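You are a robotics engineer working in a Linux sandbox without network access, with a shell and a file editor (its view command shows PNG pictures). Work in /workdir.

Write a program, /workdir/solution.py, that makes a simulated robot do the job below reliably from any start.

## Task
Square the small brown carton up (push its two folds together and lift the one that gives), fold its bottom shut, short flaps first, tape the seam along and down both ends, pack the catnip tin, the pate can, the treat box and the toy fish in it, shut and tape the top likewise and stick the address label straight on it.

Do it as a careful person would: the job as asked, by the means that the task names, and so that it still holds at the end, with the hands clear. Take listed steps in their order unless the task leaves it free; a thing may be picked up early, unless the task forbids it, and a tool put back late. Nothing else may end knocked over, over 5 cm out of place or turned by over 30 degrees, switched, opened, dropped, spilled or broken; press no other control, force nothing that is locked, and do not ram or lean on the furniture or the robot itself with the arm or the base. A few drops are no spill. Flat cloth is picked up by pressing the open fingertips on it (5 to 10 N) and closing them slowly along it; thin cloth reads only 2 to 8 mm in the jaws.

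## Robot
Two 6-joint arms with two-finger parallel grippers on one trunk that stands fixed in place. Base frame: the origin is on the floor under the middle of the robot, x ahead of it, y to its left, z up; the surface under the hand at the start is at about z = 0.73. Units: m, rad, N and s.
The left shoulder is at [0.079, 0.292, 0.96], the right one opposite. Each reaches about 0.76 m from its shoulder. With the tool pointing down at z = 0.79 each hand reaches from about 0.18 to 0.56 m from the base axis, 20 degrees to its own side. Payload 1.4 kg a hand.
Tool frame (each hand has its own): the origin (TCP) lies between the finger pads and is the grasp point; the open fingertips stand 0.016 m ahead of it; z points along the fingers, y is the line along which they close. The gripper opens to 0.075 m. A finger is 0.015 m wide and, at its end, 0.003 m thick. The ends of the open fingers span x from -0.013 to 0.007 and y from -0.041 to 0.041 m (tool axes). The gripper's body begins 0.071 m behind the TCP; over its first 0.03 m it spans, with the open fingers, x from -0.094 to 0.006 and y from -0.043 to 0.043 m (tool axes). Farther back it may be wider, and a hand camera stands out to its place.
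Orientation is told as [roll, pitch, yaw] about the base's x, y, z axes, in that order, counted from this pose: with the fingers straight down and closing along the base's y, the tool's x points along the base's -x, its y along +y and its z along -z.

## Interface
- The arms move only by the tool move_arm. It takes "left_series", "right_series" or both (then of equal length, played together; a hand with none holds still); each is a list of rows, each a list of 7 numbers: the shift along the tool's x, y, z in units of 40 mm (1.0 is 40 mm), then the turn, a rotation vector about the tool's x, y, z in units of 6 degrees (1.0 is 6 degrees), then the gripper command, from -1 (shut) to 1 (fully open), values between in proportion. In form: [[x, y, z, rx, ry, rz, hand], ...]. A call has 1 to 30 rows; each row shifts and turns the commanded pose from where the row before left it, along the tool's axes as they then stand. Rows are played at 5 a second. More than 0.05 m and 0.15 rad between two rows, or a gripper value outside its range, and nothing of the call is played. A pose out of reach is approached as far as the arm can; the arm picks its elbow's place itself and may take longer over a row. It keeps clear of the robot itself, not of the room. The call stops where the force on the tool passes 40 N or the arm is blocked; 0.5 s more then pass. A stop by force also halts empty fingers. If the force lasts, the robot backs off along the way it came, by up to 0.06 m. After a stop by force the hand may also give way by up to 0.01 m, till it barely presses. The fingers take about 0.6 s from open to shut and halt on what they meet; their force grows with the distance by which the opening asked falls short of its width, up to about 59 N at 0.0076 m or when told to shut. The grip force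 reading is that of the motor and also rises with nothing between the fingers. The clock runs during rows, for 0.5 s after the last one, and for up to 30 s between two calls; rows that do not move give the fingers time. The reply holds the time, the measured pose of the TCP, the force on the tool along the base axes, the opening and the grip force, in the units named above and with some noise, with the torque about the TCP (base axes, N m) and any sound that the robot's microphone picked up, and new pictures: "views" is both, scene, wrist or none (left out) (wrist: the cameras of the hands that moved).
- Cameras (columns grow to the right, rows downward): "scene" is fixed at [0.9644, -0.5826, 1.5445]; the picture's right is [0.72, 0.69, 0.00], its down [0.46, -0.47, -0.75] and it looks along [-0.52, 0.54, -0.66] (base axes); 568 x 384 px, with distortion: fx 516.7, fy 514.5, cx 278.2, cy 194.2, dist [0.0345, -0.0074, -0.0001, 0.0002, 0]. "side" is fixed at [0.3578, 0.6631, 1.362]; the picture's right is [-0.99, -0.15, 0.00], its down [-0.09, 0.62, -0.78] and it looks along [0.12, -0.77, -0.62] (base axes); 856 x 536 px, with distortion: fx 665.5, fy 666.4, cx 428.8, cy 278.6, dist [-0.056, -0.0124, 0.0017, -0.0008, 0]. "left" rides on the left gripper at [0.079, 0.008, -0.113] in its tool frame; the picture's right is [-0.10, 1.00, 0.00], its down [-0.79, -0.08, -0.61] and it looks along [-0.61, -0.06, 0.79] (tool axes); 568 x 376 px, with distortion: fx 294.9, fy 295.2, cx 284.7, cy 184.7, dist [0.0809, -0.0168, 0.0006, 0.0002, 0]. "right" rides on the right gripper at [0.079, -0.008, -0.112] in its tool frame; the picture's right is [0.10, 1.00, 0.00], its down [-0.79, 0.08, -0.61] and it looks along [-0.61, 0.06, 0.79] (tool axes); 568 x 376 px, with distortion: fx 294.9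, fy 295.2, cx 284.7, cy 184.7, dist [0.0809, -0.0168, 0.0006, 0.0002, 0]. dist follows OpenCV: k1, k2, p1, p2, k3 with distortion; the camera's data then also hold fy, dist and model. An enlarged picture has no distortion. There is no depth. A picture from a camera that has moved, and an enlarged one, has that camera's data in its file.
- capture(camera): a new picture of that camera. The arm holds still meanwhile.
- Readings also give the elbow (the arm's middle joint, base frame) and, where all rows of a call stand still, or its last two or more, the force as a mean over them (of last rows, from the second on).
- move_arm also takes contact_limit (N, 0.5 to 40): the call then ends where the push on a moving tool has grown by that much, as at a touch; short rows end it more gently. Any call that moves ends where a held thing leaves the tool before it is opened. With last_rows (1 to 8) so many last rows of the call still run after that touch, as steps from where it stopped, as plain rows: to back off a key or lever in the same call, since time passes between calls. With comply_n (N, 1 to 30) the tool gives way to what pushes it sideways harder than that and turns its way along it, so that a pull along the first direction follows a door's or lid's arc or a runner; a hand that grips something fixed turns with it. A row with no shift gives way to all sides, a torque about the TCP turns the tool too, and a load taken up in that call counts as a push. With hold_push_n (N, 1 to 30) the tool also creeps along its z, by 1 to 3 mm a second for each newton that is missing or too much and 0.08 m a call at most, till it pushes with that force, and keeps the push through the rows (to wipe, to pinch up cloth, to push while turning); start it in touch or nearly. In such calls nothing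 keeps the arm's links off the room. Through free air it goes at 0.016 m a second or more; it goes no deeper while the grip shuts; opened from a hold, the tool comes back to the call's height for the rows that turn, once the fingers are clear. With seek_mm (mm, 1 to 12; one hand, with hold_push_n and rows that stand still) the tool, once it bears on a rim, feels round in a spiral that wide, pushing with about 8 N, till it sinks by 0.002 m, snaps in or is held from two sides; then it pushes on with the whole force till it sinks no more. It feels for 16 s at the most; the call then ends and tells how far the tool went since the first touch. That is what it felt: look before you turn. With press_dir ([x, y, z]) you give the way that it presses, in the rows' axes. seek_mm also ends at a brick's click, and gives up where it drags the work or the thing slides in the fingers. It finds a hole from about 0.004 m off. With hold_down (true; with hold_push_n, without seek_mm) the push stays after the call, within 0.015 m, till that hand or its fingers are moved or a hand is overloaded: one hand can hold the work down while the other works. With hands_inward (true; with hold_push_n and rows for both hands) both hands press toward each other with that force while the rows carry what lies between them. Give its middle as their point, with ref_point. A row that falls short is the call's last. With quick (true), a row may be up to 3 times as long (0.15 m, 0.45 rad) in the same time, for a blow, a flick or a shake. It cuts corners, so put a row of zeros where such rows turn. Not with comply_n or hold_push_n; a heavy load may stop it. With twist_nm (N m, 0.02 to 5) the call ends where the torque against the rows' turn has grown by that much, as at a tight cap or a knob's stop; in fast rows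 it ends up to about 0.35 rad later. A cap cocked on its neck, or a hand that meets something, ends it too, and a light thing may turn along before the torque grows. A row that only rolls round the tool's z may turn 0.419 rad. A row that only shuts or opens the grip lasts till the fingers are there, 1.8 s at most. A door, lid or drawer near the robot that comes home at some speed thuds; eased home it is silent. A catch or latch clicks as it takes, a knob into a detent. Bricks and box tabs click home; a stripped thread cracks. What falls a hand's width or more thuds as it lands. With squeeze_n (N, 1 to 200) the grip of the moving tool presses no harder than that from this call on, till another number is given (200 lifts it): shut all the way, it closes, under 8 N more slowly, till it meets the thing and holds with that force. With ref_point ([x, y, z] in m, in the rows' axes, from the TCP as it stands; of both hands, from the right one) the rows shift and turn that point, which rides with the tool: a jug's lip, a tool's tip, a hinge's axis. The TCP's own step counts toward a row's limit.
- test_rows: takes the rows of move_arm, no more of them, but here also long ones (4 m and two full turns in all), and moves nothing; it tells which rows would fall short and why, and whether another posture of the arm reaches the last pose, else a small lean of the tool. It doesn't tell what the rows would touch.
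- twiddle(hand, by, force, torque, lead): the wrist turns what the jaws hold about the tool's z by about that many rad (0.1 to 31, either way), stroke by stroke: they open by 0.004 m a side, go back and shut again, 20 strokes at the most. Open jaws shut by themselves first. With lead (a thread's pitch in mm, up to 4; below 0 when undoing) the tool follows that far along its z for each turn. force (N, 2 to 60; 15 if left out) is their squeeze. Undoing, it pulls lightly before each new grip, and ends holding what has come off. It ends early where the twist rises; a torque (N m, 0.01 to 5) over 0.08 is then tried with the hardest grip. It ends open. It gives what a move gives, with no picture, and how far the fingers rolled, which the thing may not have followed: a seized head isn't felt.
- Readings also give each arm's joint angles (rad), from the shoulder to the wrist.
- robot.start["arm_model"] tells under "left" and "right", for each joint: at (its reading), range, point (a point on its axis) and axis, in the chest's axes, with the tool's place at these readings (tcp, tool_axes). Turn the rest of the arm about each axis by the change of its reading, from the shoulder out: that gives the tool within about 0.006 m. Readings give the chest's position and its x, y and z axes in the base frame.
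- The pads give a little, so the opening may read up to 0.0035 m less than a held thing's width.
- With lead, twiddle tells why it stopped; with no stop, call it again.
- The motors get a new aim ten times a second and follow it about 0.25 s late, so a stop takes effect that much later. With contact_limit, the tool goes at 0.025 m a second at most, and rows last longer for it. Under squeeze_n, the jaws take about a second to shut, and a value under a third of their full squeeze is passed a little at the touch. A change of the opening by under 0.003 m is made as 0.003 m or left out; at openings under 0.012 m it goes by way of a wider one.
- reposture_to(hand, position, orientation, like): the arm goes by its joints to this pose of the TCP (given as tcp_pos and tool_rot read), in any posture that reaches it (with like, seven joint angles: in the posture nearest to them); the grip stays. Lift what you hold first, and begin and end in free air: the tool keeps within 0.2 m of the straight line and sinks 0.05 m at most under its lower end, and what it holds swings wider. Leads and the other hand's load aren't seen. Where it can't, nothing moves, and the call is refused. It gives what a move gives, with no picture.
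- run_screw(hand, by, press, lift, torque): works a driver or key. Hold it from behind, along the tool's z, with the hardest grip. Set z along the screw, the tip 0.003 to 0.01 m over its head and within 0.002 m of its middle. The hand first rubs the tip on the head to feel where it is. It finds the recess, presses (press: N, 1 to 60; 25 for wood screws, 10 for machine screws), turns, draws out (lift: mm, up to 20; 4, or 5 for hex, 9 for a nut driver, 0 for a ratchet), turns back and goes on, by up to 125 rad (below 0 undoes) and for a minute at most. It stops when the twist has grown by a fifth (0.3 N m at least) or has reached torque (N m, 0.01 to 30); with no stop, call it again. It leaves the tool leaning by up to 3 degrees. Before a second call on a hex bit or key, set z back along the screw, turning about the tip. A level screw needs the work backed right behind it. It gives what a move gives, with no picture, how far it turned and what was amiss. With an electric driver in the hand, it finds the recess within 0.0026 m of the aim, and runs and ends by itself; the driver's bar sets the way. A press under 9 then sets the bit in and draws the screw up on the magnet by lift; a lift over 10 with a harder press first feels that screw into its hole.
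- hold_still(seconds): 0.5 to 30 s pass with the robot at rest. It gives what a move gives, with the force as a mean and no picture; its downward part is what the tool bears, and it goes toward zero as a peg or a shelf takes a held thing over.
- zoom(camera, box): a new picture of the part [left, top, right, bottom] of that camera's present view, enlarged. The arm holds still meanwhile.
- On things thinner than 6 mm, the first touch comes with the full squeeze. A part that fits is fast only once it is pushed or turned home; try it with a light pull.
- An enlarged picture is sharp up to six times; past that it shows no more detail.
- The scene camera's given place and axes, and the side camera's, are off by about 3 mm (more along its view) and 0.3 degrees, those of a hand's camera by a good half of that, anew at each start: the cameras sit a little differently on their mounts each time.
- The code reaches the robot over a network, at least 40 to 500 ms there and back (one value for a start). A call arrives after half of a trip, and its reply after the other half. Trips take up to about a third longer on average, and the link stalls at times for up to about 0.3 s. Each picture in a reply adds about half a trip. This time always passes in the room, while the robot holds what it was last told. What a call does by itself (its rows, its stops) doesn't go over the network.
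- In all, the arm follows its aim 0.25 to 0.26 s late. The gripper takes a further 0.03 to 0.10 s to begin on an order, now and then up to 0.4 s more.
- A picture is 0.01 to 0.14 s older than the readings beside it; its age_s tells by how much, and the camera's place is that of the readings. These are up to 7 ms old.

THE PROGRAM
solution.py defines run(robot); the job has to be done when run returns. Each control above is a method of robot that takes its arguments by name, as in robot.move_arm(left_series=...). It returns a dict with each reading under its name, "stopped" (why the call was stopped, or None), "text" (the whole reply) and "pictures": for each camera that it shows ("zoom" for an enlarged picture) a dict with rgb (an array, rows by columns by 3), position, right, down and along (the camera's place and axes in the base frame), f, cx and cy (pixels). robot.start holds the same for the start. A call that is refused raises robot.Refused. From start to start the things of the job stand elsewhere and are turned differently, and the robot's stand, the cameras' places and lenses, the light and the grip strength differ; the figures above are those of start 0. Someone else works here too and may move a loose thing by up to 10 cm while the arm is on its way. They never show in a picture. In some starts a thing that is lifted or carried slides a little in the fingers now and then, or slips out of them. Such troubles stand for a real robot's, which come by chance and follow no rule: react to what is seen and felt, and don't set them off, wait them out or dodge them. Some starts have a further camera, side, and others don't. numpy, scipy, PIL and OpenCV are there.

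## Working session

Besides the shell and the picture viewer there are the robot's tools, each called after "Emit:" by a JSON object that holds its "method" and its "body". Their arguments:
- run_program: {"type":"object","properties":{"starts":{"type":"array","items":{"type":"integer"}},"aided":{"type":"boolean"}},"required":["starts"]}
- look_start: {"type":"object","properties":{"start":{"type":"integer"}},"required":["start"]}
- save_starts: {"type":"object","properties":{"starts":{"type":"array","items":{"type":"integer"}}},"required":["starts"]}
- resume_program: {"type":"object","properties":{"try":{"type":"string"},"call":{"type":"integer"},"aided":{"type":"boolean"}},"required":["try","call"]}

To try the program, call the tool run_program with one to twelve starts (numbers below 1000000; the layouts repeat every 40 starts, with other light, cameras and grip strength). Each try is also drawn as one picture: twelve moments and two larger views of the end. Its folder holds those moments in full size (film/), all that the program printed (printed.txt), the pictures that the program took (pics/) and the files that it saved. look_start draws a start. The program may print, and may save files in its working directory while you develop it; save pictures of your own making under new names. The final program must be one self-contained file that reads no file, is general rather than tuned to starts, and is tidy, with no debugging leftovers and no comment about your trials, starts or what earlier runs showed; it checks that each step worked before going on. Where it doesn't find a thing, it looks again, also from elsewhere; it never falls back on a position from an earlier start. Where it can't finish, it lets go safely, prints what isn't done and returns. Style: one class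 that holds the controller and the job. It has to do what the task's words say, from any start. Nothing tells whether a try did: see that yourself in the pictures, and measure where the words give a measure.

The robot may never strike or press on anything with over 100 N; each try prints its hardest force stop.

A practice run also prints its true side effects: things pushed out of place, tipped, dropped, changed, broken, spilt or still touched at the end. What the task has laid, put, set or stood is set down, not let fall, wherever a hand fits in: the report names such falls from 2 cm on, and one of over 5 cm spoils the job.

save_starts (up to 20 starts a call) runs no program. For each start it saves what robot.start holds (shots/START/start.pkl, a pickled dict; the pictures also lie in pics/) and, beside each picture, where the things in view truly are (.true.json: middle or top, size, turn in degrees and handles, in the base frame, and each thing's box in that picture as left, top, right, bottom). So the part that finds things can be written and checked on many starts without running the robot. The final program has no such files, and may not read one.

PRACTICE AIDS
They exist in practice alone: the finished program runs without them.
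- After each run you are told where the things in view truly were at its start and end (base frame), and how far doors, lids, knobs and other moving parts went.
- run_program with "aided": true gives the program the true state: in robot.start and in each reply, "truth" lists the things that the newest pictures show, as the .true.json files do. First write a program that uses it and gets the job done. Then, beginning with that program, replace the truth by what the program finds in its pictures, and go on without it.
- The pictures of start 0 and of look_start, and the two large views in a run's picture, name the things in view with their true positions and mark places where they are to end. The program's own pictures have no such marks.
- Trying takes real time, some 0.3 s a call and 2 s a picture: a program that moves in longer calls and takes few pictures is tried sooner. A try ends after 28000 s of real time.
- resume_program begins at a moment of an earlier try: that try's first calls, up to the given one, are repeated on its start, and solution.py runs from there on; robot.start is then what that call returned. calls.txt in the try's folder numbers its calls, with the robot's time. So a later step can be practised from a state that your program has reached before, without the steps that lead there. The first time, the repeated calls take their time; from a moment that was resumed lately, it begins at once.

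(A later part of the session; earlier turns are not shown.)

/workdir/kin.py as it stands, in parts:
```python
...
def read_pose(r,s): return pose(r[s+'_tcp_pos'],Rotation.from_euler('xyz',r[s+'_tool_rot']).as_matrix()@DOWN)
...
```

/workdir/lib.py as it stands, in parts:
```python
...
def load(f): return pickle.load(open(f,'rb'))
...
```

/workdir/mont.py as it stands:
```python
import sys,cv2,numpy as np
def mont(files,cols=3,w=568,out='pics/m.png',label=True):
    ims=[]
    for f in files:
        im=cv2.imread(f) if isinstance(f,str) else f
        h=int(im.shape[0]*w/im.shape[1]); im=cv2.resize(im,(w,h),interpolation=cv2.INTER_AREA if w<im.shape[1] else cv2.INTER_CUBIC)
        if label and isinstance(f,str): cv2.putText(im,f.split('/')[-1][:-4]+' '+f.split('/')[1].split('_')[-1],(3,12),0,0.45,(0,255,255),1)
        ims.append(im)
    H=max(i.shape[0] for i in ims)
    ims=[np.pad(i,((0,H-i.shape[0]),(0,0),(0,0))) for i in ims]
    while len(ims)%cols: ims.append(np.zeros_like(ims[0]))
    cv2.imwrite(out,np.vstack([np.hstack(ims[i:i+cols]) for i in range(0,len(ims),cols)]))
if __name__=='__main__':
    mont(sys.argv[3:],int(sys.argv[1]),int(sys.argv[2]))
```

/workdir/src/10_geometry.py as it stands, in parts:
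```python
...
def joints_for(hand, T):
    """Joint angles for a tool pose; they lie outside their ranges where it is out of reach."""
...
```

```bash
cd /workdir && sed -n 330,522p src/75_carton.py; cat src/80_tape.py; tail -14 src/85_label.py; head -8 src/90_job.py
```

```text
        ease, picks = self.best(lambda least, *p: self.ease(p[2], plan(*p), boxes, least=least),
                                (1, 0.6, 0.3), (0, 0.3, -0.3, 0.6, -0.6, 1, -1), HANDS, (4, 6), (1, -1), enough=0.3)
        self.note("pick", "shift", round(ease, 2), picks)  #dev
        require(ease > 0, "no arm can move the carton")
        hand, way, motion = picks[2], plan(*picks), blend(K, target, picks[0]) @ inverse(K)
        self.reach(hand, way[0])
        self.move(**{hand: way[1]})
        self.pinch(hand)
        for name in [CARTON] + packed:
            self.remember(name, motion @ self.things[name])
        self.move(0.06, **{hand: way[2:-1]})
        self.grip(**{hand: 0.036})
        self.move(**{hand: way[-1]})

    # ------------------------------------------------------------ folding the flaps

    def hinges(self, K, pair):
        """The way from the right hand's flap of a pair to the left hand's, and the middle of each one's hinge."""
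        across = K[:3, 1 - pair] * np.sign(K[1, 1 - pair])
        half, height = ((WIDTH, LONG_HINGE), (LENGTH, SHORT_HINGE))[pair]
        return across, {h: K[:3, 3] + SIGN[h] * (half + BOARD) / 2 * across + height * Z for h in HANDS}

    def flap_of(self, K, hand, pair):
        across, walls = SIGN[hand] * self.hinges(K, pair)[0], carton_panels(K, self.shear, self.flaps)
        return max((pair, pair + 2), key=lambda index: walls[index][0][:3, 3] @ across)

    def straddling_plan(self, K, hand, pair, angles, least=-np.inf):
        """How easily a hand straddles its flap of a pair and takes it through these angles, and its poses from above on."""
        index, boxes = self.flap_of(K, hand, pair), self.boxes(CARTON, *SIZE)
        flaps = [carton_panels(K, self.shear, np.full((2, 4), angle))[4 + index][0] for angle in (self.flaps[0, index], *angles)]

        def plan(flip, skew):
            way = [flap @ tool(0.005 * Z, flip * SIGN[hand] * skew * X - Z, flip * SIGN[hand] * Y) for flap in flaps]
            return [way[0] @ pose(-0.055 * Z)] + way

        self.opening[hand] = 0.06
        ease, picks = self.best(lambda floor, *p: self.ease(hand, plan(*p), boxes, least=max(least, floor)),
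                                (1,), (0.15, 0.35, -0.1, 0.6, -0.35, 0.85, -0.6), enough=0.6)
        return ease, plan(*picks)

    def straddle_flap(self, hand, pair, angles=()):
        ease, (above, *way) = self.straddling_plan(self.things[CARTON], hand, pair, angles)
        self.note("pick", "straddle", hand, round(ease, 2))  #dev
        require(ease > 0, f"the {hand} arm cannot reach its flap")
        self.reach(hand, above)
        self.move(0.08, **{hand: way[:2]})
        return way[1:]

    def spread_pair(self, pair):
        """Bend two opposite flaps outward and hold them till their creases have set."""
        ways = {h: self.straddle_flap(h, pair, SPREADING) for h in HANDS}
        self.pinch(*HANDS)
        self.flaps[0, pair::2] = -0.55
        self.move(0.06, **{h: way[1:] for h, way in ways.items()})
        self.robot.hold_still(seconds=SETTING)
        self.snap("spread", self.things[CARTON][:3, 3] + .05 * Z, .6, ("scene",)); self.err("spread", *HANDS)  #dev
        self.move(0.08, **{h: way[2:0:-1] for h, way in ways.items()})
        self.grip(left=0.036, right=0.036)
        self.move(**{h: way[1] @ pose(-0.055 * Z) for h, way in ways.items()})
        self.remember(CARTON, self.things[CARTON])

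    def fold_pair(self, pair):
        """Fold two opposite flaps in, each with the outer finger of open jaws, and hold them till their creases have set.

        The carton is held by the second flap while the first is folded, and then by the first. If it is still
        askew, both short flaps go in at once, which squares it.
        """
        across, hinge = self.hinges(self.things[CARTON], pair)
        angle = {h: self.flaps[0, self.flap_of(self.things[CARTON], h, pair)] for h in HANDS}
        end, narrow, weight, tilts = ((SQUARE, 0.02, 6, (0.75, 0.85, 0.95)), (1.7, 0.05, 4, (0.35, 0.45)))[pair]

        def normal(hand, a):
            return SIGN[hand] * across * np.cos(a) + Z * np.sin(a)

        def at(hand, a, tilt, lean, gap=0.002):
            point = hinge[hand] + 0.046 * normal(hand, a + SQUARE) + gap * normal(hand, a)
            return pad_on(hand, point, across, np.interp(a, (-0.6, 0, 0.5, 1.3), (0.7, 0.35, 0.35, tilt)), lean, self.opening[hand])

        def above(hand, a, *style):
            return shifted(at(hand, a, *style, 0.015), 0.04 * normal(hand, min(a, 0) + SQUARE))

        def pad(hand):
            return vec(-0.002, SIGN[hand] * self.opening[hand] / 2, TIP)

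        def astride(hand, _, lean):
            return [pad_on(hand, hinge[hand] + out * normal(hand, 0) + up * Z, across, 0.45, lean, 0.045)
                    for out, up in ((0.018, 0.05), (0.008, 0.004), (0.004, -0.018))]

        def fold(*hands, holder=None):
            self.move(0.08, **{h: at(h, angle[h], *style[h], 0.006) for h in hands})
            for step in range(18):
                aim = {h: min(angle[h] + 0.35, min(map(angle.get, hands)) + 0.56, end) for h in hands}
                for hand in hands:
                    self.opening[hand] = np.interp(angle[hand], (0.9, 1.25), (0.06, narrow))
                    self.push[hand] = -min(3.5 + step, 7 if angle[hand] > 0.7 else 12) * normal(hand, angle[hand] + 0.15), pad(hand)
                poses = {h: at(h, aim[h], *style[h]) if h in hands else self.aim(h) for h in HANDS}
                if holder:
                    lag, force = self.lag(holder), self.push[OTHER[holder]][0]
                    self.push[holder] = -force @ across * across - weight * Z * (holder == first), TIP * Z
                self.move(0.05, **poses)
                for hand in HANDS:
                    hinge[hand] += (lag - self.lag(holder)) @ across * across if holder else 0
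                for hand in hands:
                    arm = apply(self.here(hand), pad(hand)) - hinge[hand]
                    angle[hand] = np.arctan2(-arm @ normal(hand, 0), arm[2]) + 0.035
                log.append("/".join("%.0f" % np.degrees(angle[h]) for h in hands))  #dev
                if min(aim.values()) == end and min(map(angle.get, hands)) > end - 0.23:
                    self.note("fold", *log); log.clear()  #dev
                    return
            self.note("fold", *log)  #dev
            raise Trouble("a flap does not give")

        def plan(hand, *style):
            return [above(hand, angle[hand], *style), at(hand, end, *style, 0.012)] + astride(hand, *style)[2:] * (hand == first)

        log = []  #dev
        second, first = sorted(HANDS, key=angle.get)
        self.opening = {h: narrow for h in HANDS}
        style = {h: self.pick(h, lambda *p: plan(h, *p), tilts, (0.15, 0.25, 0.35, 0, 0.55, 0.7),
                              but=(CARTON,), also=self.solids[CARTON][4:8:2] * (pair == SHORT), enough=0.6) for h in HANDS}
        self.opening = {h: 0.06 for h in HANDS}
        self.reach(first, above(first, angle[first], *style[first]))
        together = angle[second] > 0.3 or pair == SHORT and abs(self.shear - SQUARE) > 0.09
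        if together:
            self.reach(second, above(second, angle[second], *style[second]))
            fold(*HANDS)
        else:
            self.straddle_flap(second, pair)
            self.pinch(second)
            fold(first, holder=second)
            self.push, self.opening[first] = {first: (-Z, TIP * Z)}, 0.045
            self.move(0.06, **{first: astride(first, *style[first])[1:]})
            self.snap("fold1", self.things[CARTON][:3, 3] + .05 * Z, .6, ("scene",)); self.err("astride", first)  #dev
            self.grip(**{second: 0.06})
            fold(second, holder=first)
        self.robot.hold_still(seconds=SETTING)
        self.snap("fold2", self.things[CARTON][:3, 3] + .05 * Z, .6, ("scene",))  #dev
        self.push.clear()
        held = {} if together else {first: astride(first, *style[first])}
        self.move(0.06, **{h: held[h][2] if h in held else at(h, 1.15, *style[h]) for h in HANDS})
        self.opening = {h: 0.045 for h in HANDS}
        self.move(0.06, **{h: held[h][1::-1] if h in held else [at(h, 0.7, *style[h]), above(h, 0.4, *style[h])] for h in HANDS})
        self.shear, self.flaps[0, pair::2] = SQUARE, SPRING_BACK * (end - 0.1)
        self.remember(CARTON, self.things[CARTON])

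    def crease_pose(self, K, hand, opening, up, lean=0.3, tilt=0.1):
        across, hinge = self.hinges(K, SHORT)
        return pad_on(hand, hinge[hand] + 0.0028 * SIGN[hand] * across + up * Z, across, tilt, lean, opening)

    def crease(self):
        """Squeeze each short flap against its wall, so that it stays down while the long flaps are folded over it."""
        K, depth = self.things[CARTON], 0.022
        self.opening = {h: 0.05 for h in HANDS}
        style = {h: self.pick(h, lambda *p: [self.crease_pose(K, h, 0.04, up, *p) for up in (0.05, -depth)],
                              (0.3, 0.4, 0.2), (0.1, 0.2, 0.3), but=(CARTON,), enough=0.5) for h in HANDS}

        def at(opening, up):
            return {h: self.crease_pose(K, h, opening, up, *style[h]) for h in HANDS}

        for hand, T in at(0.04, 0.05).items():
            self.reach(hand, T)
        self.settle(*HANDS, tries=2)
        self.push = {h: (-4 * Z, TIP * Z) for h in HANDS}
        self.move(0.05, **at(0.042, -depth))
        self.flaps[0, SHORT::2] = 1.64
        for opening in (0.036, 0.025, 0.0133):
            self.opening = {h: opening for h in HANDS}
            self.send({h: [self.solve(h, T)] * 2 for h, T in at(opening, -depth).items()}, squeeze_n=30)
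        self.robot.hold_still(seconds=SETTING)
        self.snap("crease", K[:3, 3], .5, ("scene",)); self.err("crease", *HANDS)  #dev
        self.push.clear()
        self.opening = {h: 0.045 for h in HANDS}
        self.move(0.06, **at(0.035, -depth / 2))
        self.move(0.08, **at(0.035, 0.03))
        self.remember(CARTON, K)

    def creasing_ease(self, K, least):
        boxes = self.boxes(CARTON, *SIZE)
        return min(self.ease(h, [self.crease_pose(K, h, 0.04, up) for up in (0.05, -0.022)], boxes, least=least) for h in HANDS)

    def fold_short_flaps(self):
        def fold():
            self.bring_carton(self.creasing_ease, *CREASING_PLACE)
            return self.fold_pair(SHORT) if self.flaps[0, SHORT::2].min() < 0.75 else self.crease()

        self.achieve(lambda: self.see_carton() and self.flaps[0, SHORT::2].min() > 1.5, fold, tries=6)

    def fold_long_flaps(self):
        def fold():
            self.bring_carton(self.taping_ease, *TAPING_PLACE)
            self.fold_pair(LONG)

        self.achieve(lambda: self.see_carton() and self.flaps[0, LONG::2].min() > 0.7, fold)

    # ------------------------------------------------------------ taping

    def take_gun(self, grasp):
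        self.opening[LEFT] = 0.05
        self.pick_up(LEFT, GUN, grasp)

    def lay_gun(self, T):
        """See to it that the gun lies at T."""
        def is_there():
            distance, angle = apart(self.things[GUN] @ pose(ROLL), T @ pose(ROLL))
            return distance < 0.015 and angle < 0.12

        def plan(tilt):
            return [*hovering(self.things[GUN] @ gun_grasp(False, tilt)), *hovering(T @ gun_grasp(False, tilt))]

        def carry():
            self.take_gun(gun_grasp(False, *self.pick(LEFT, plan, (0, 0.15, 0.3, 0.45, -0.12), but=(GUN,), enough=0.4)))
            self.put_down(LEFT, T)
            self.see(GUN, LEFT)

        self.achieve(is_there, carry, park=False)

    def turn_gun(self):
        """Lay the gun across the mat's left edge, where the hand can grip it either way round."""
        self.opening[LEFT] = 0.05

        def rest(ahead, yaw):
            return level(self.front + ahead, self.side - 0.065, MAT + GUN_HEIGHT, yaw) @ pose(-ROLL)

        self.gun_rest = rest(*self.pick(LEFT, lambda *p: [T for flipped in (False, True) for T in hovering(rest(*p) @ gun_grasp(flipped))],
                                        (0.08, 0.11, 0.14, 0.17), np.arange(-1.9, -0.6, 0.1), but=(GUN,), enough=0.7))
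        self.lay_gun(self.gun_rest)

    def taping_plan(self, K, least=-np.inf):
        """How easily the carton at K is taped, and where the right hand holds it: first on the seam, then beside it."""
        seam, boxes = K @ SEAM, self.boxes(CARTON, GUN, *SIZE)
        _, grasp = self.carried.get(LEFT, (GUN, gun_grasp(True)))
        poses = [seam @ gun_at(run)[0] @ grasp for run in (-TAPE_RUN, -CORNER, HANDOVER, 0.03, CORNER, TAPE_RUN)]
        with self.as_if_holding(LEFT, GUN, grasp):
            ease = self.ease(LEFT, poses, boxes, least=least)
            if ease <= least:
                return ease, []
            arms = [self.balls(LEFT, self.posture(LEFT, T)) for T in poses]
        holds = []
        for opening, passing, choices in ((0.04, arms[2:], ((0, 0.03, -0.03), (-0.06,), (1.3, 1.57, 1.05), (0.8, 0.95, 0.6))),
                                          (FULL_OPENING, arms[:3], ((0.055, 0.04), (0,), (0.8, 0.96, 1.1, 1.22), (0.8, 0.95)))):
            self.opening[RIGHT] = opening
            rating, picks = self.best(lambda least, *p: self.ease(RIGHT, hovering(seam @ press_pose(*p), 0.02), boxes, passing, least),
                                      *choices, enough=0.8)
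            ease, holds = min(ease, rating), [picks] + holds
        return ease, holds

    def taping_ease(self, K, least):
        return self.taping_plan(K, least)[0]

    def roller_run(self, seam):
        """How far the roller has come along its way, and how far it is beside the seam."""
        x, y, z = apply(inverse(seam) @ self.here(LEFT) @ inverse(self.carried[LEFT][1]), ROLLER)
        return np.sign(x) * (min(abs(x), CORNER) + max(0, 0.009 - z)), y

    def roll(self, seam, runs):
        """Roll the gun over these stations, pressing lightly until it is round a corner."""
        grasp, sounds = self.carried[LEFT][1], ""
        roller = apply(inverse(grasp), ROLLER)
        for run in runs:
            (T, normal), (reached, aside) = gun_at(run), self.roller_run(seam)
            past = min(run, reached + 0.015) - np.sign(run) * CORNER
            press, drive = (np.interp(past, ROUND_CORNER, forces) for forces in (ROLLER_PRESS, ROLLER_DRIVE))
            self.push[LEFT] = seam[:3, :3] @ (drive * np.cross(Y, normal) - press * normal), roller
            aimed = apply(inverse(seam) @ self.aim(LEFT), roller)[1]
            self.move(0.04, left=seam @ shifted(T, np.clip(aimed - aside / 2, -0.02, 0.02) * Y) @ grasp)
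            sounds += str(self.reply.get("heard"))
            self.note("roll", round(run * 1000), (1000 * apply(inverse(seam) @ self.here(LEFT), roller)).round(), self.reply.get("heard")); sounds += "rip" * MOCK  #dev
            require("snap" not in sounds, "the tape has torn")
            require(abs(self.roller_run(seam)[0] - run) < 0.045, "the roller has left its way")
        self.check_hold(LEFT)
        require("rip" in sounds, "the tape does not stick")
        require(self.roller_run(seam)[0] > runs[-1] - 0.018, "the roller is stuck")

    def tape_seam(self):
        """Hold the long flaps down and run the gun up the near end, along the seam and down the far end."""
        self.taped = False
        self.see_carton()
        if self.flaps[0, LONG::2].min() > 1.2:
            self.flaps[0, LONG::2], self.carton_seen = 1.3, False
            self.see_carton()
        if self.flaps[0, LONG::2].max() < 1.2:
            self.bring_carton(self.taping_ease, *TAPING_PLACE)
        if apart(self.things[GUN], self.gun_rest)[0] > 0.03:
            self.lay_gun(self.gun_rest)
        self.take_gun(gun_grasp(True))
        seam = self.carton_frame(X) @ SEAM
        self.reach(LEFT, seam @ shifted(gun_at(-CORNER)[0], vec(-0.035, 0.07, 0.07)) @ gun_grasp(True))
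        self.see_gun_in_hand()
        self.see_carton()
        require(apart(seam, self.things[CARTON] @ SEAM)[0] < 0.02, "the carton is not where it was")
        seam, grasp = self.things[CARTON] @ SEAM, self.carried[LEFT][1]
        ease, (first, second) = self.taping_plan(self.things[CARTON])
        self.note("pick", "tape", round(ease, 2), first, second)  #dev

        def hold(picks, up=0.0):
            return shifted(seam @ press_pose(*picks), up * Z)

        def gun(run, off, up=0.0, tilt=None):
            T, normal = gun_at(run, tilt)
            return seam @ shifted(T, off * normal + up * Z) @ grasp

        across_seam = self.pick(RIGHT, lambda *picks: [hold(picks), hold(picks, 0.07)], (first[0], 0.02, 0), (0,), (0.8, 0.96),
                                (first[3], 1.1), but=(CARTON,), enough=0.3)
        self.reach(RIGHT, hold(across_seam, 0.07))
        self.move(right=hold(across_seam, 0.045))
        self.push[RIGHT] = -14 * Z, TIP * Z
        self.move(0.04, right=[hold(across_seam), hold(first)])
        self.move(left=[gun(-TAPE_RUN, 0.02, 0.09), gun(-TAPE_RUN, 0.01)])
        self.err("hold", RIGHT)  #dev
        require(abs(self.lag(RIGHT)[2]) < 0.018, "the long flaps do not close")
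        self.settle(LEFT, point=apply(inverse(grasp), ROLLER), within=0.003, tries=3)
        self.push[LEFT] = 2.5 * seam[:3, 0], apply(inverse(grasp), ROLLER)
        self.move(0.02, left=gun(-TAPE_RUN, 0))
        self.roll(seam, [-TAPE_RUN, -0.168, -0.153, *(ROUND_CORNER - CORNER), HANDOVER])

        del self.push[RIGHT]
        self.opening[RIGHT] = 0.04
        self.move(0.08, right=[hold(first, 0.03), hold(second, 0.03)])
        self.push[RIGHT] = -13 * Z, TIP * Z
        self.move(0.04, right=hold(second))
        self.flaps[0, LONG::2] = SQUARE
        self.remember(CARTON, self.things[CARTON])
        self.roll(seam, [-0.02, 0.01, 0.04, 0.06, 0.08, *(ROUND_CORNER + CORNER), TAPE_RUN])

        self.push[LEFT] = -2 * seam[:3, 0], apply(inverse(grasp), ROLLER)
        self.move(0.04, left=gun(TAPE_RUN, 0, tilt=0.35))
        self.note("cut", self.reply.get("heard"))  #dev
        del self.push[LEFT]
        self.move(0.06, left=[gun(TAPE_RUN, 0.02, tilt=0.35), gun(TAPE_RUN, 0.02, 0.09, tilt=0.35)])
        self.push.clear()
        self.move(right=hold(second, 0.03))
        self.taped = True

    def tape_end(self):
        self.taped = False
        self.achieve(lambda: self.taped and self.see_tape(), self.tape_seam)
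        ease, (*style, hand) = self.best(lambda least, *p: self.ease(p[-1], dabs(place, spots, *p[:-1])[::3], boxes, least=least),
                                         (0.3, 0.5, 0.7), np.arange(0, 6.2, 0.4), (0,), HANDS, enough=0.7)
        require(ease > 0, "no arm can press the label on")
        way = dabs(place, spots, *style)
        self.reach(hand, shifted(way[0], 0.02 * Z))
        self.move(0.06, **{hand: way})
        self.label_pressed = True

    def stick_label(self):
        self.achieve(self.see_label, self.lay_label)
        self.achieve(lambda: self.label_pressed, self.smooth_label)
        require(self.see_label(), "the label has come off")
        askew = np.degrees(abs(wrap(yaw_of(self.things[LABEL]) - yaw_of(self.things[CARTON]), np.pi)))
        require(askew < 8, f"the label is {askew:.0f} degrees askew")

    # ------------------------------------------------------------ the job

    def back_off(self, park=True):
        """Take the hands off what they press or pinch, set down what they carry and park them."""
        working = [h for h in HANDS if h in self.push or CARTON in self.solids
                   and ball_gaps(self.balls(h), stacked(self.solids[CARTON])).min() < 0.004]
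        self.push.clear()
```

```bash
cd /workdir && cat w/st.py sm.sh nt.sh lg.py; ls runs | tail -14; ls runs/064_start2 | head -70
```

```text
from lib import *
class Stub:
    Refused=KeyError
def restored(run,n=None,ck=None):
    """a Packer with the calibration of a run and the state of its last record up to call n"""
    d='/workdir/runs/'+run; s=Packer.__new__(Packer); cks=sorted(glob.glob(d+'/ck_*.pkl'),key=lambda f:load(f)['calls'])
    s.__dict__.update(load([f for f in cks if n is None or load(f)['calls']<=n][-1] if ck is None else d+'/ck_%d.pkl'%ck)); s.note=lambda *a:print(*a); s.robot=Stub()
    return s
#!/bin/sh
# sm.sh RUN: one compact line per event of each start
for d in $(ls -d runs/$1_start* | sort -t t -k3 -n); do echo "== $d: $(grep DONE $d/notes.txt | tail -1)"; grep -E "TROUBLE|FAIL${2:+|$2}" $d/notes.txt | grep -v "too much" | sed -E 's/ (require|check_hold|send) <//g; s/ < achieve.*//; s/line [0-9]+, in //g; s/ < experiment < run//; s/^\[([0-9]+) [0-9]+s\]/\1/; s/TROUBLE //; s/; the commanded pose is now the measured one//' | cut -c1-${3:-170}; done
nt () 
{ 
    awk -v a=$2 -v b=$3 '{n=substr($1,2)+0} n>=a&&n<=b' runs/$1/notes.txt | sed -E 's/^\[([0-9]+) [0-9]+s\]/\1/' | grep -v -E "^[0-9]+ (SNAP|roll )" | cut -c1-${4:-130}
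}
"""lg.py RUN FROM TO [hands]: tip, error and force by call"""
import sys; from lib import *
d=glob.glob('runs/%03d_*'%int(sys.argv[1]))[0] if sys.argv[1].isdigit() else 'runs/'+sys.argv[1]
ck=load((sorted(glob.glob(d+'/ck_*.pkl')) or ['runs/009_start0/ck_cal.pkl'])[0])
for e in load(d+'/log.pkl'):
    if int(sys.argv[2])<=e['n']<=int(sys.argv[3]) and e['moved']:
        o=''
        for h in sys.argv[4:] or HANDS:
            q=joints_for(h,read_pose(e['r'],h)); p=apply(true_pose(h,q,ck['errors'][h]),TIP*Z); a=apply(true_pose(h,e['goal'][h],ck['errors'][h]),TIP*Z)
            o+=' %s %s e%s F%s o%.4f'%(h[0],p.round(3),((p-a)*1000).round().astype(int),e['r'][h+'_contact_force'],e['r'][h+'_opening'])
        print(e['n'],o)
063_start6
063_start8
064_start1
064_start10
064_start13
064_start15
064_start2
064_start22
064_start26
064_start3
064_start31
064_start6
064_start7
064_start8
calls.txt
ck_1.pkl
ck_2.pkl
ck_3.pkl
ck_4.pkl
ck_5.pkl
ck_6.pkl
ck_7.pkl
ck_8.pkl
ck_9.pkl
data.pkl
film.png
log.pkl
notes.txt
printed.txt
s0150_pinch_side.jpg
s0152_mid_side.jpg
s0154_up_side.jpg
s0175_fold2_side.jpg
s0196_crease_side.jpg
s0250_fold1_side.jpg
s0263_fold2_side.jpg
s0340_hang_side.jpg
s0355_pinch_side.jpg
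s0357_mid_side.jpg
s0359_up_side.jpg
s0387_spread_side.jpg
s0407_spread_side.jpg
s0457_in_side.jpg
s0492_trouble_side.jpg
s0528_trouble_side.jpg
s0565_trouble_side.jpg
s0567_end_scene.jpg
s0568_end_side.jpg
solution.py
```

```bash
cd /workdir && . ./nt.sh; nt 064_start2 405 530 170; echo; nt 064_start15 470 545 170; python3 mont.py 2 640 runs/064_start2/s0457_in_side.jpg runs/064_start2/s0492_trouble_side.jpg runs/064_start15/s05*_in_*.jpg runs/064_start15/s0539_trouble*.jpg
```

```text
407 spread left tip [0.51  0.052 0.858] err mm [5.7 1.3 3.6] deg [ 0.7 -2.7 -0.1] F [-5.5, -1.5, 1.8] open 0.0029
407 spread right tip [ 0.334 -0.098  0.855] err mm [11.3 -7.6  0.7] deg [-0.2 -0.4  0.5] F [0.4, 0.5, 3.5] open 0.0031
416 see carton 0.75 [ 0.418 -0.019  0.784] yaw -51 up 1 shear 90 [-33. -33. -33. -32.]
416 off carton [ 0.421 -0.02   0.784] yaw -52 up 1.00 shear 93 [-32 -31 -30 -33  90  90  90  90]
416 pick place 0.74 False [ 0.408 -0.04 ] -0.9 now 0.29
416 pick shift 1 [1, 0, 'right', 4, 1]
430 see carton 0.77 [ 0.406 -0.038  0.784] yaw -49 up 1 shear 90 [-32. -33. -33. -33.]
430 off carton [ 0.408 -0.039  0.784] yaw -51 up 1.00 shear 93 [-34 -31 -30 -33  90  90  90  90]
435 see toy fish 0.72 [ 0.367 -0.38 ] -133
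445 see carton 0.72 [ 0.408 -0.037  0.784] yaw -50 up 1 shear 90 [-34. -36. -32. -33.]
445 off carton [ 0.408 -0.039  0.784] yaw -51 up 1.00 shear 93 [-34 -31 -30 -33  90  90  90  90]
445 pick way [-0.24, -0.16, 0.12, 0.78, 0.9, 0.92, 0.7, 0.64, 0.63, 0.62, 0.62, 0.61, 0.61]
450 stow right tip [ 0.422 -0.11   0.883] err mm [-0.6 -6.4 -2.5] deg [-0.7  1.1 -0.5] F [-2.8, -3.2, 0.2] open 0.0335
453 stow right tip [ 0.426 -0.104  0.805] err mm [ 2.5 -0.8 -1.2] deg [ 0.  -0.1 -0.4] F [-0.2, -0.5, 1.0] open 0.0335
456 stow right tip [ 0.431 -0.111  0.748] err mm [ 7.  -5.5  2. ] deg [-1.2 -1.2  0. ] F [-0.2, -0.2, 1.4] open 0.0335
465 see carton 0.73 [ 0.407 -0.036  0.784] yaw -49 up 1 shear 90 [-36. -33. -32. -33.]
465 off carton [ 0.409 -0.038  0.784] yaw -51 up 1.00 shear 93 [-34 -31 -31 -33  90  90  90  90]
465 pick place 0.74 False [ 0.408 -0.04 ] -0.9 now 0.66
470 see treat box 0.68 [ 0.354 -0.58 ] -166
480 see carton 0.73 [ 0.411 -0.036  0.784] yaw -50 up 1 shear 90 [-34. -33. -31. -34.]
480 off carton [ 0.409 -0.038  0.784] yaw -51 up 1.00 shear 93 [-34 -31 -31 -33  90  90  90  90]
480 pick way [-0.07, -0.05, 0.58, 0.86, 0.7, 0.65, 0.63, 0.63, 0.62, 0.61, 0.61, 0.61]
488 stow right tip [ 0.374 -0.039  0.89 ] err mm [ 9.5 -7.9 -3. ] deg [-1.6 -0.8 -0.7] F [-4.0, -2.0, -1.7] open 0.0442
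491 stow right tip [ 0.378 -0.04   0.811] err mm [11.9 -9.3 -2.5] deg [-1.8 -1.3 -0.2] F [-4.3, -2.3, -0.1] open 0.0442
491 TROUBLE the hand does not get into the carton require < stow < achieve
503 see carton 0.76 [ 0.408 -0.037  0.784] yaw -49 up 1 shear 90 [-36. -32. -32. -34.]
503 off carton [ 0.409 -0.038  0.784] yaw -51 up 1.00 shear 93 [-34 -31 -31 -33  90  90  90  90]
503 pick place 0.74 False [ 0.408 -0.04 ] -0.9 now 0.65
508 see treat box 0.69 [ 0.353 -0.579] -168
516 see carton 0.73 [ 0.412 -0.038  0.784] yaw -50 up 1 shear 90 [-36. -32. -31. -36.]
516 off carton [ 0.409 -0.038  0.784] yaw -51 up 1.00 shear 93 [-34 -31 -31 -33  90  90  90  90]
516 pick way [-0.07, -0.05, 0.58, 0.86, 0.69, 0.64, 0.63, 0.63, 0.62, 0.61, 0.61, 0.61]
524 stow right tip [ 0.371 -0.043  0.89 ] err mm [  5.5 -10.1  -2.3] deg [-2.   0.2 -0.5] F [-4.2, -1.2, -1.0] open 0.0442
527 stow right tip [ 0.382 -0.041  0.811] err mm [13.9 -8.8 -2.3] deg [-1.7 -1.3 -0.2] F [-3.8, -2.6, -0.3] open 0.0442
527 TROUBLE the hand does not get into the carton require < stow < achieve

477 spread left tip [0.401 0.119 0.856] err mm [ 1.2 -1.7  1. ] deg [ 0.3 -0.6 -0.2] F [-2.4, -2.6, 1.6] open 0.003
477 spread right tip [ 0.292 -0.084  0.855] err mm [11.6 -7.8  0.2] deg [-0.6 -0.2  0.2] F [1.4, 1.8, 3.2] open 0.003
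486 see carton 0.75 [0.342 0.022 0.784] yaw -30 up 1 shear 90 [-33. -33. -33. -33.]
486 off carton [0.343 0.021 0.784] yaw -31 up 1.00 shear 93 [-32 -32 -32 -32  90  90  90  90]
486 pick place 0.81 False [0.34 0.02] -0.55 now 0.73
489 see toy fish 0.72 [ 0.383 -0.376] 173
489 off toy fish [ 0. -1.  2.] 3.2 tilt 0
499 see carton 0.72 [0.342 0.021 0.784] yaw -30 up 1 shear 90 [-29. -33. -33. -33.]
499 off carton [0.343 0.021 0.784] yaw -31 up 1.00 shear 93 [-32 -32 -32 -32  90  90  90  90]
499 pick way [-0.15, -0.05, 0.12, 0.78, 0.89, 0.91, 0.96, 0.92, 0.68, 0.63, 0.62, 0.62, 0.61]
503 stow right tip [ 0.38  -0.036  0.885] err mm [ 2.3 -0.8 -0.8] deg [-0.  -0.2  0.9] F [-3.7, -3.1, -0.5] open 0.0336
505 stow right tip [ 0.38  -0.037  0.803] err mm [ 1.2 -2.4 -2.8] deg [-0.2 -0.1 -0.2] F [-0.4, 0.1, 1.6] open 0.0336
508 stow right tip [ 0.385 -0.042  0.748] err mm [ 4.7 -3.5  2.1] deg [-1.1 -0.9  1.4] F [-1.8, 0.4, 2.0] open 0.0336
517 see carton 0.73 [0.343 0.023 0.784] yaw -30 up 1 shear 90 [-34. -32. -32. -33.]
517 off carton [0.344 0.021 0.784] yaw -31 up 1.00 shear 93 [-32 -32 -32 -32  90  90  90  90]
517 pick place 0.81 False [0.34 0.02] -0.55 now 0.68
520 see treat box 0.63 [ 0.261 -0.43 ] 86
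528 see carton 0.72 [0.344 0.024 0.784] yaw -30 up 1 shear 90 [-33. -32. -32. -33.]
528 off carton [0.344 0.021 0.784] yaw -31 up 1.00 shear 93 [-32 -32 -32 -32  90  90  90  90]
528 pick way [-0.07, -0.05, 0.58, 0.86, 0.73, 0.65, 0.63, 0.62, 0.61, 0.61, 0.6, 0.6]
532 stow right tip [0.299 0.008 0.892] err mm [-0.1 -4.5 -1.1] deg [-1.5 -0.3  1.3] F [-2.7, -2.7, -0.8] open 0.044
535 stow right tip [0.305 0.009 0.81 ] err mm [ 3.8 -4.1 -3.4] deg [-1.1 -1.   1.8] F [-2.5, -2.6, -0.7] open 0.044
538 stow right tip [0.31  0.    0.767] err mm [-0.6 -4.6 13.5] deg [-0.1  1.4  0.5] F [-6.4, -0.8, 5.3] open 0.0441
538 TROUBLE the hand does not get into the carton require < stow < achieve
539 RANGE right [0.69 1.04 0.87 1.57 0.13 1.19]
```

View /workdir/pics/m.png

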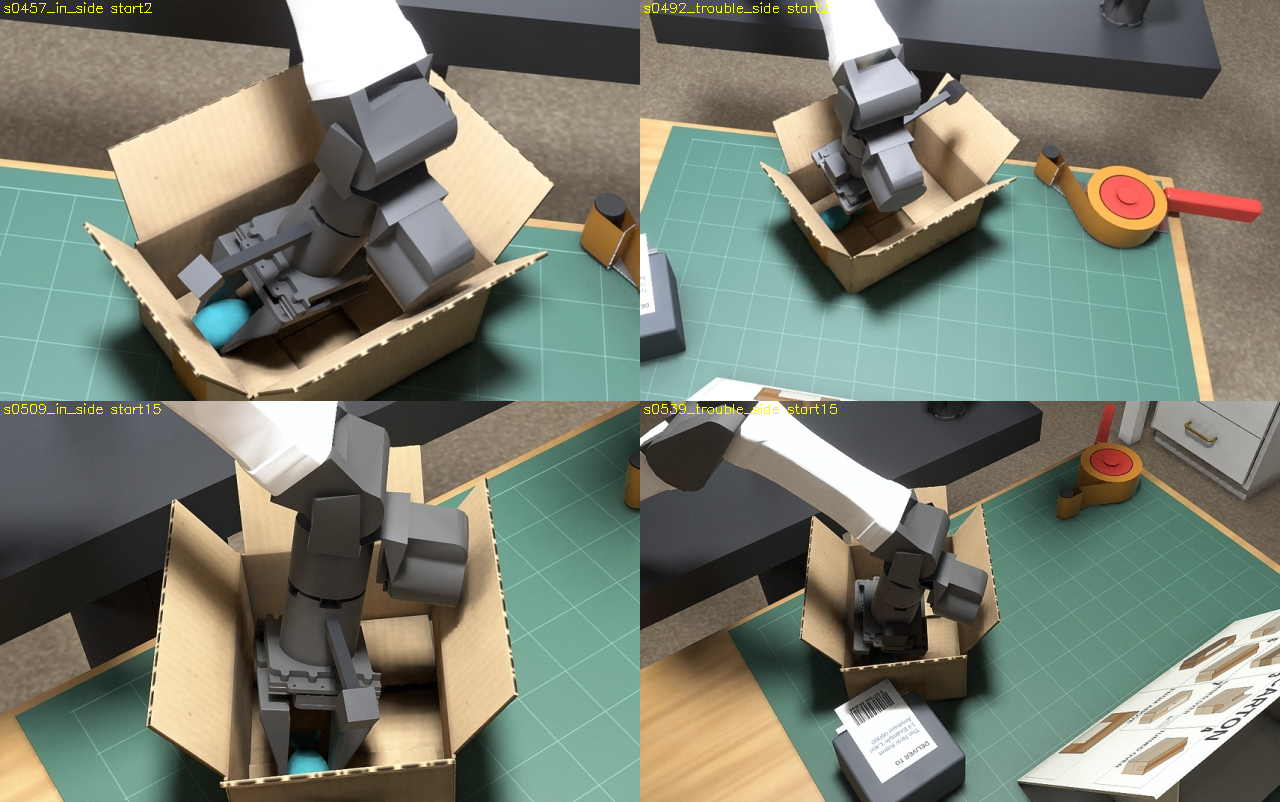

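```bash
cd /workdir && python3 lg.py 064_start2 480 492 right; echo; python3 lg.py 064_start2 516 528 right; echo;  python3 lg.py 064_start15 528 539 right; cat > w/j1.py <<'E'
import sys; from lib import *
d='runs/'+sys.argv[1]; h=sys.argv[4]
for e in load(d+'/log.pkl'):
    if int(sys.argv[2])<=e['n']<=int(sys.argv[3]) and h in e['moved']:
        q=joints_for(h,read_pose(e['r'],h)); c=joints_for(h,e['cmd'][h]); g=e['goal'][h]
        print(e['n'],g.round(2),'q-goal',((q-g)*1000).round().astype(int),'cmd-q',((c-q)*1000).round().astype(int),'dr',e['drift'][h].round().astype(int))
E
./r w/j1.py 064_start2 480 492 right; ./r w/j1.py 064_start2 516 528 right; ./r w/j1.py 064_start15 528 539 right; grep "stow right" runs/064_start{3,6,8,13,22,26}/notes.txt | sed -E 's/runs.064_//; s/.notes.txt//; s/ tip.*err mm//; s/deg.*F/F/' | cut -c1-90 | awk 'NR%3==0'
```

```text
480  r [ 0.362 -0.59   0.779] e[11 -9  6] F[0.1, 1.3, -2.0] o0.0442
481  r [ 0.393 -0.058  0.962] e[ 30 -26  10] F[-1.0, -0.2, 0.5] o0.0442
482  r [ 0.37  -0.036  0.95 ] e[ 7 -5 -3] F[0.1, -0.2, 0.7] o0.0442
483  r [ 0.364 -0.035  0.95 ] e[ 1 -4 -3] F[2.1, 0.8, -0.1] o0.0442
484  r [ 0.362 -0.033  0.95 ] e[-1 -2 -3] F[3.7, 2.4, 1.0] o0.0442
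485  r [ 0.361 -0.029  0.951] e[-2  2 -2] F[2.6, 1.1, 0.1] o0.0442
486  r [ 0.367 -0.036  0.951] e[ 4 -4 -2] F[1.8, 1.3, -0.5] o0.0442
487  r [ 0.365 -0.033  0.953] e[ 2 -2  0] F[3.0, 1.3, -0.4] o0.0442
488  r [ 0.374 -0.038  0.889] e[ 9 -7 -3] F[-4.0, -2.0, -1.7] o0.0442
489  r [ 0.365 -0.033  0.89 ] e[ 0 -2 -3] F[0.6, 0.0, -1.6] o0.0442
490  r [ 0.371 -0.04   0.89 ] e[ 6 -9 -3] F[1.1, 0.5, -1.3] o0.0442
491  r [ 0.378 -0.039  0.81 ] e[12 -8 -3] F[-4.3, -2.3, -0.1] o0.0442

516  r [ 0.36  -0.588  0.772] e[ 9 -8 -1] F[1.2, -1.0, -1.8] o0.0442
517  r [ 0.393 -0.059  0.96 ] e[ 29 -26   8] F[-1.4, -0.3, -0.2] o0.0442
518  r [ 0.372 -0.037  0.95 ] e[ 8 -4 -2] F[0.3, -0.9, 0.2] o0.0442
519  r [ 0.365 -0.035  0.95 ] e[ 1 -2 -3] F[3.4, 1.2, 1.0] o0.0442
520  r [ 0.361 -0.037  0.947] e[-3 -4 -6] F[3.0, 1.0, -0.3] o0.0442
521  r [ 0.365 -0.03   0.956] e[1 3 3] F[0.0, -0.2, -1.0] o0.0442
522  r [ 0.372 -0.034  0.953] e[ 8 -1  0] F[-2.0, -0.1, 1.1] o0.0442
523  r [ 0.367 -0.034  0.95 ] e[ 3 -1 -3] F[4.0, 2.4, 0.2] o0.0442
524  r [ 0.37  -0.042  0.89 ] e[ 5 -9 -3] F[-4.2, -1.2, -1.0] o0.0442
525  r [ 0.367 -0.035  0.891] e[ 1 -2 -2] F[-4.3, -2.3, -1.8] o0.0442
526  r [ 0.373 -0.041  0.892] e[ 7 -8 -1] F[-2.9, -2.0, -1.1] o0.0442
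527  r [ 0.381 -0.04   0.81 ] e[14 -8 -3] F[-3.8, -2.6, -0.3] o0.0442

528  r [ 0.272 -0.437  0.775] e[ 11 -10   3] F[0.1, -0.6, -1.9] o0.0440
529  r [0.303 0.007 0.948] e[ 5 -5 -4] F[-4.5, -2.6, -2.2] o0.0440
530  r [0.3   0.007 0.951] e[ 3 -5 -2] F[0.0, -1.1, -1.6] o0.0440
531  r [0.297 0.012 0.955] e[0 0 2] F[0.2, -0.7, -2.1] o0.0440
532  r [0.298 0.008 0.891] e[-1 -4 -1] F[-2.7, -2.7, -0.8] o0.0440
533  r [0.302 0.013 0.893] e[3 0 0] F[-3.1, -3.3, -2.1] o0.0440
534  r [0.301 0.013 0.893] e[2 0 0] F[-1.1, -1.3, -1.0] o0.0440
535  r [0.304 0.01  0.809] e[ 3 -3 -4] F[-2.5, -2.6, -0.7] o0.0440
536  r [0.301 0.011 0.812] e[ 1 -2 -1] F[-1.2, -0.5, -2.1] o0.0440
537  r [0.313 0.002 0.812] e[ 12 -11  -1] F[1.6, 1.4, -1.3] o0.0440
538  r [ 0.311 -0.001  0.766] e[ 0 -6 13] F[-6.4, -0.8, 5.3] o0.0441
481 [0.53 0.56 1.19 1.42 0.15 1.55] q-goal [ -92    8  -47  -27   18 -214] cmd-q [100   6  59  37 -26 225] dr [ 1  1  1  1 -1  1]
482 [0.53 0.56 1.19 1.42 0.15 1.55] q-goal [ -7  11 -13  -8 -29 -34] cmd-q [15  3 25 17 21 45] dr [ 1  1  1  1 -1  1]
483 [0.53 0.56 1.19 1.42 0.15 1.55] q-goal [  5   8 -10  12 -35  11] cmd-q [ 21 -31  23  17  30  35] dr [ 1 -1  1  1  1  1]
484 [0.53 0.56 1.19 1.42 0.15 1.55] q-goal [  8   8  -9  16 -27  21] cmd-q [ 20 -36  23  13  49  25] dr [ 1 -1  1  1  1  1]
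485 [0.53 0.56 1.19 1.42 0.15 1.55] q-goal [ 9  7 -7  5 -8  0] cmd-q [ 19 -40  20  -3  47   4] dr [ 1 -1  1 -1  1 -1]
486 [0.53 0.56 1.19 1.42 0.15 1.55] q-goal [-12   9  -9   6  -5  -3] cmd-q [  6 -48  24  -5  48   7] dr [-1 -1  1 -1  1 -1]
487 [0.53 0.56 1.19 1.42 0.15 1.55] q-goal [-8  3 -5  4  4 -5] cmd-q [ 14 -49  25  -5  50   7] dr [ 1 -1  1 -1  1 -1]
488 [0.54 0.73 1.15 1.42 0.13 1.52] q-goal [-11  21 -30  11 -32   0] cmd-q [ 17  -7  17 -11  29   1] dr [ 1  1 -1 -1 -1 -1]
489 [0.54 0.73 1.15 1.42 0.13 1.52] q-goal [ 12  18 -29  24 -37  -1] cmd-q [ 18 -37  15   7  30   2] dr [ 1 -1  1  1  1 -1]
490 [0.54 0.73 1.15 1.42 0.13 1.52] q-goal [-13  20 -30  25 -32  -6] cmd-q [  9 -45  22   6  52   7] dr [-1 -1  1  1  1 -1]
491 [0.55 0.97 1.06 1.4  0.11 1.5 ] q-goal [-14  24 -44  16 -41  -4] cmd-q [ 21  -8  29 -21  33   4] dr [ 1  1 -1 -1 -1 -1]
517 [0.53 0.56 1.19 1.42 0.15 1.54] q-goal [ -89   17  -55  -18   17 -216] cmd-q [ 97  -3  67  28 -26 227] dr [ 1  1  1  1 -1  1]
518 [0.53 0.56 1.19 1.42 0.15 1.54] q-goal [ -7  18 -27   1 -28 -33] cmd-q [15 -4 40  9 19 44] dr [ 1  1  1  1 -1  1]
519 [0.53 0.56 1.19 1.42 0.15 1.54] q-goal [  9  17 -24  24 -34  15] cmd-q [ 17 -33  39   6  31  28] dr [ 1 -1  1  1  1  1]
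520 [0.53 0.56 1.19 1.42 0.15 1.54] q-goal [  9  15 -10  27 -31   1] cmd-q [ 17 -38  28   3  51  -2] dr [ 1 -1  1  1  1 -1]
521 [0.53 0.56 1.19 1.42 0.15 1.54] q-goal [  9  14 -38  23  -8  -6] cmd-q [ 17 -46   6 -16  53   6] dr [ 1 -1 -1 -1  1 -1]
522 [0.53 0.56 1.19 1.42 0.15 1.54] q-goal [-12  28 -46  17  -1  -6] cmd-q [  6   4  27 -10  48   6] dr [-1  1  1 -1  1 -1]
523 [0.53 0.56 1.19 1.42 0.15 1.54] q-goal [ -8  24 -26  17   3  -6] cmd-q [ 13 -34  26  16  53   1] dr [ 1 -1  1  1  1 -1]
524 [0.54 0.73 1.15 1.42 0.13 1.52] q-goal [-12  22 -31  32 -30  -4] cmd-q [ 17  -5  16 -12  27  -1] dr [ 1  1 -1  1 -1 -1]
525 [0.54 0.73 1.15 1.42 0.13 1.52] q-goal [  9  23 -40  32 -35  -5] cmd-q [ 20  -6  19 -12  30   0] dr [ 1  1 -1  1  1 -1]
526 [0.54 0.73 1.15 1.42 0.13 1.52] q-goal [-12  25 -46  33 -30  -7] cmd-q [  8  -9  25 -13  52   2] dr [-1  1 -1  1  1 -1]
527 [0.54 0.97 1.06 1.4  0.11 1.5 ] q-goal [-15  33 -61  22 -40  -7] cmd-q [ 23 -16  43 -28  32   2] dr [ 1  1 -1 -1 -1 -1]
529 [0.72 0.55 1.19 1.44 0.16 1.28] q-goal [-10   7   2  -9 -13 -32] cmd-q [ 18   7 -16  19   5  43] dr [ 1  1 -1  1 -1  1]
530 [0.72 0.55 1.19 1.44 0.16 1.28] q-goal [ -1   5  -8  13 -28   2] cmd-q [ 27 -31 -16  12  35  39] dr [ 1 -1 -1  1  1  1]
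531 [0.72 0.55 1.19 1.44 0.16 1.28] q-goal [  8   6 -22  21 -19   9] cmd-q [ 24 -32  -7   4  50  32] dr [ 1 -1 -1  1  1  1]
532 [0.73 0.72 1.16 1.44 0.15 1.27] q-goal [  7   9 -13  20 -26 -17] cmd-q [ 25   6 -13  -4  20  10] dr [ 1  1 -1  1 -1 -1]
533 [0.73 0.72 1.16 1.44 0.15 1.27] q-goal [  7  21 -41  22 -26 -17] cmd-q [28 -2  4 -7 24 17] dr [ 1  1 -1  1  1  1]
534 [0.73 0.72 1.16 1.44 0.15 1.27] q-goal [  8  20 -39  22 -24 -16] cmd-q [27  2 15  6 44 28] dr [1 1 1 1 1 1]
535 [0.73 0.96 1.08 1.42 0.13 1.25] q-goal [  5  12 -14   2 -34 -23] cmd-q [30  7 -3 -7 26 12] dr [ 1  1 -1 -1 -1 -1]
536 [0.73 0.96 1.08 1.42 0.13 1.25] q-goal [ 11   9 -16  11 -34 -22] cmd-q [ 31 -36  -1  13  28  18] dr [ 1 -1 -1  1  1  1]
537 [0.73 0.96 1.08 1.42 0.13 1.25] q-goal [-26  12 -23  16 -29 -15] cmd-q [ 22 -42   5   9  52  29] dr [-1 -1 -1  1  1  1]
538 [0.71 1.06 1.13 1.27 0.13 1.22] q-goal [-14  -9 -28  61   7 -24] cmd-q [  8  26  15 -44 -13  13] dr [-1  1 -1  1 -1 -1]
start3:[525 1114s] stow right [-1.4 -6.5  1.2] F [-0.5, 2.2, 4.2] open 0.0335
start3:[562 1186s] stow right [ 0.4 -5.8 -1.1] F [-5.0, -1.0, 2.0] open 0.0443
start3:[595 1248s] stow right [-3.6 -0.6  0.2] F [-2.3, -0.3, 3.0] open 0.0464
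start3:[628 1310s] stow right [  4.6 -11.1   4.7] F [-0.2, -1.2, 2.8] open 0.0515
start6:[483 1224s] stow right [ 2.  -0.8  1.3] F [-0.3, -0.7, 0.8] open 0.0336
start6:[507 1286s] stow right [ 0.3 -2.   0.5] F [-2.8, -1.4, 0.6] open 0.0441
start6:[529 1343s] stow right [1.9 0.4 2.8] F [-1.0, -0.1, 2.4] open 0.0473
start6:[555 1407s] stow right [-0.1  0.4  0.6] F [-3.4, -3.2, 0.2] open 0.0522
start8:[513 1094s] stow right [ 1.1 -7.5 -0.2] F [-1.4, 0.0, 1.6] open 0.0335
start8:[544 1154s] stow right [  5.5 -10.7  -1.1] F [-3.7, -1.1, -0.1] open 0.0441
start8:[577 1214s] stow right [ 3.7 -5.7  1.7] F [-0.1, -0.4, 0.3] open 0.0464
start8:[609 1272s] stow right [ 3.7 -8.1  2.2] F [-0.7, -1.3, 1.5] open 0.0524
start13:[461 1137s] stow right [ 2.8 -5.7  0.1] F [0.3, 0.7, 1.2] open 0.0335
start13:[496 1215s] stow right [ 6.7 -6.7 -0. ] F [-4.9, -1.2, 0.8] open 0.0443
start13:[523 1277s] stow right [ 1.7 -3.3  0. ] F [-1.9, -0.7, 1.5] open 0.0475
start13:[554 1346s] stow right [ 7.  -3.1  1.6] F [-0.7, -1.2, 1.1] open 0.0516
start22:[471 1080s] stow right [ 5.5 -6.8  3.8] F [-2.2, -0.1, 2.6] open 0.0333
start22:[507 1149s] stow right [11.3 -6.1  2.2] F [-2.8, -0.2, 1.1] open 0.0444
start22:[537 1209s] stow right [ 5.6 -5.2  0.5] F [-1.6, -0.5, 1.7] open 0.0473
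start22:[584 1327s] stow right [1.5 0.8 4.2] F [0.9, 0.9, 0.8] open 0.0525
start26:[533 1238s] stow right [ 1.5 -2.6  2.7] F [0.5, 0.0, 1.5] open 0.0332
start26:[559 1300s] stow right [-0.9  0.6  3.1] F [0.3, 0.9, 3.2] open 0.0444
start26:[590 1363s] stow right [-3.6  2.3  3.6] F [-0.5, 1.5, 1.8] open 0.0472
start26:[616 1426s] stow right [ 0.2 -3.   4.1] F [-2.4, -4.1, 0.5] open 0.052
```

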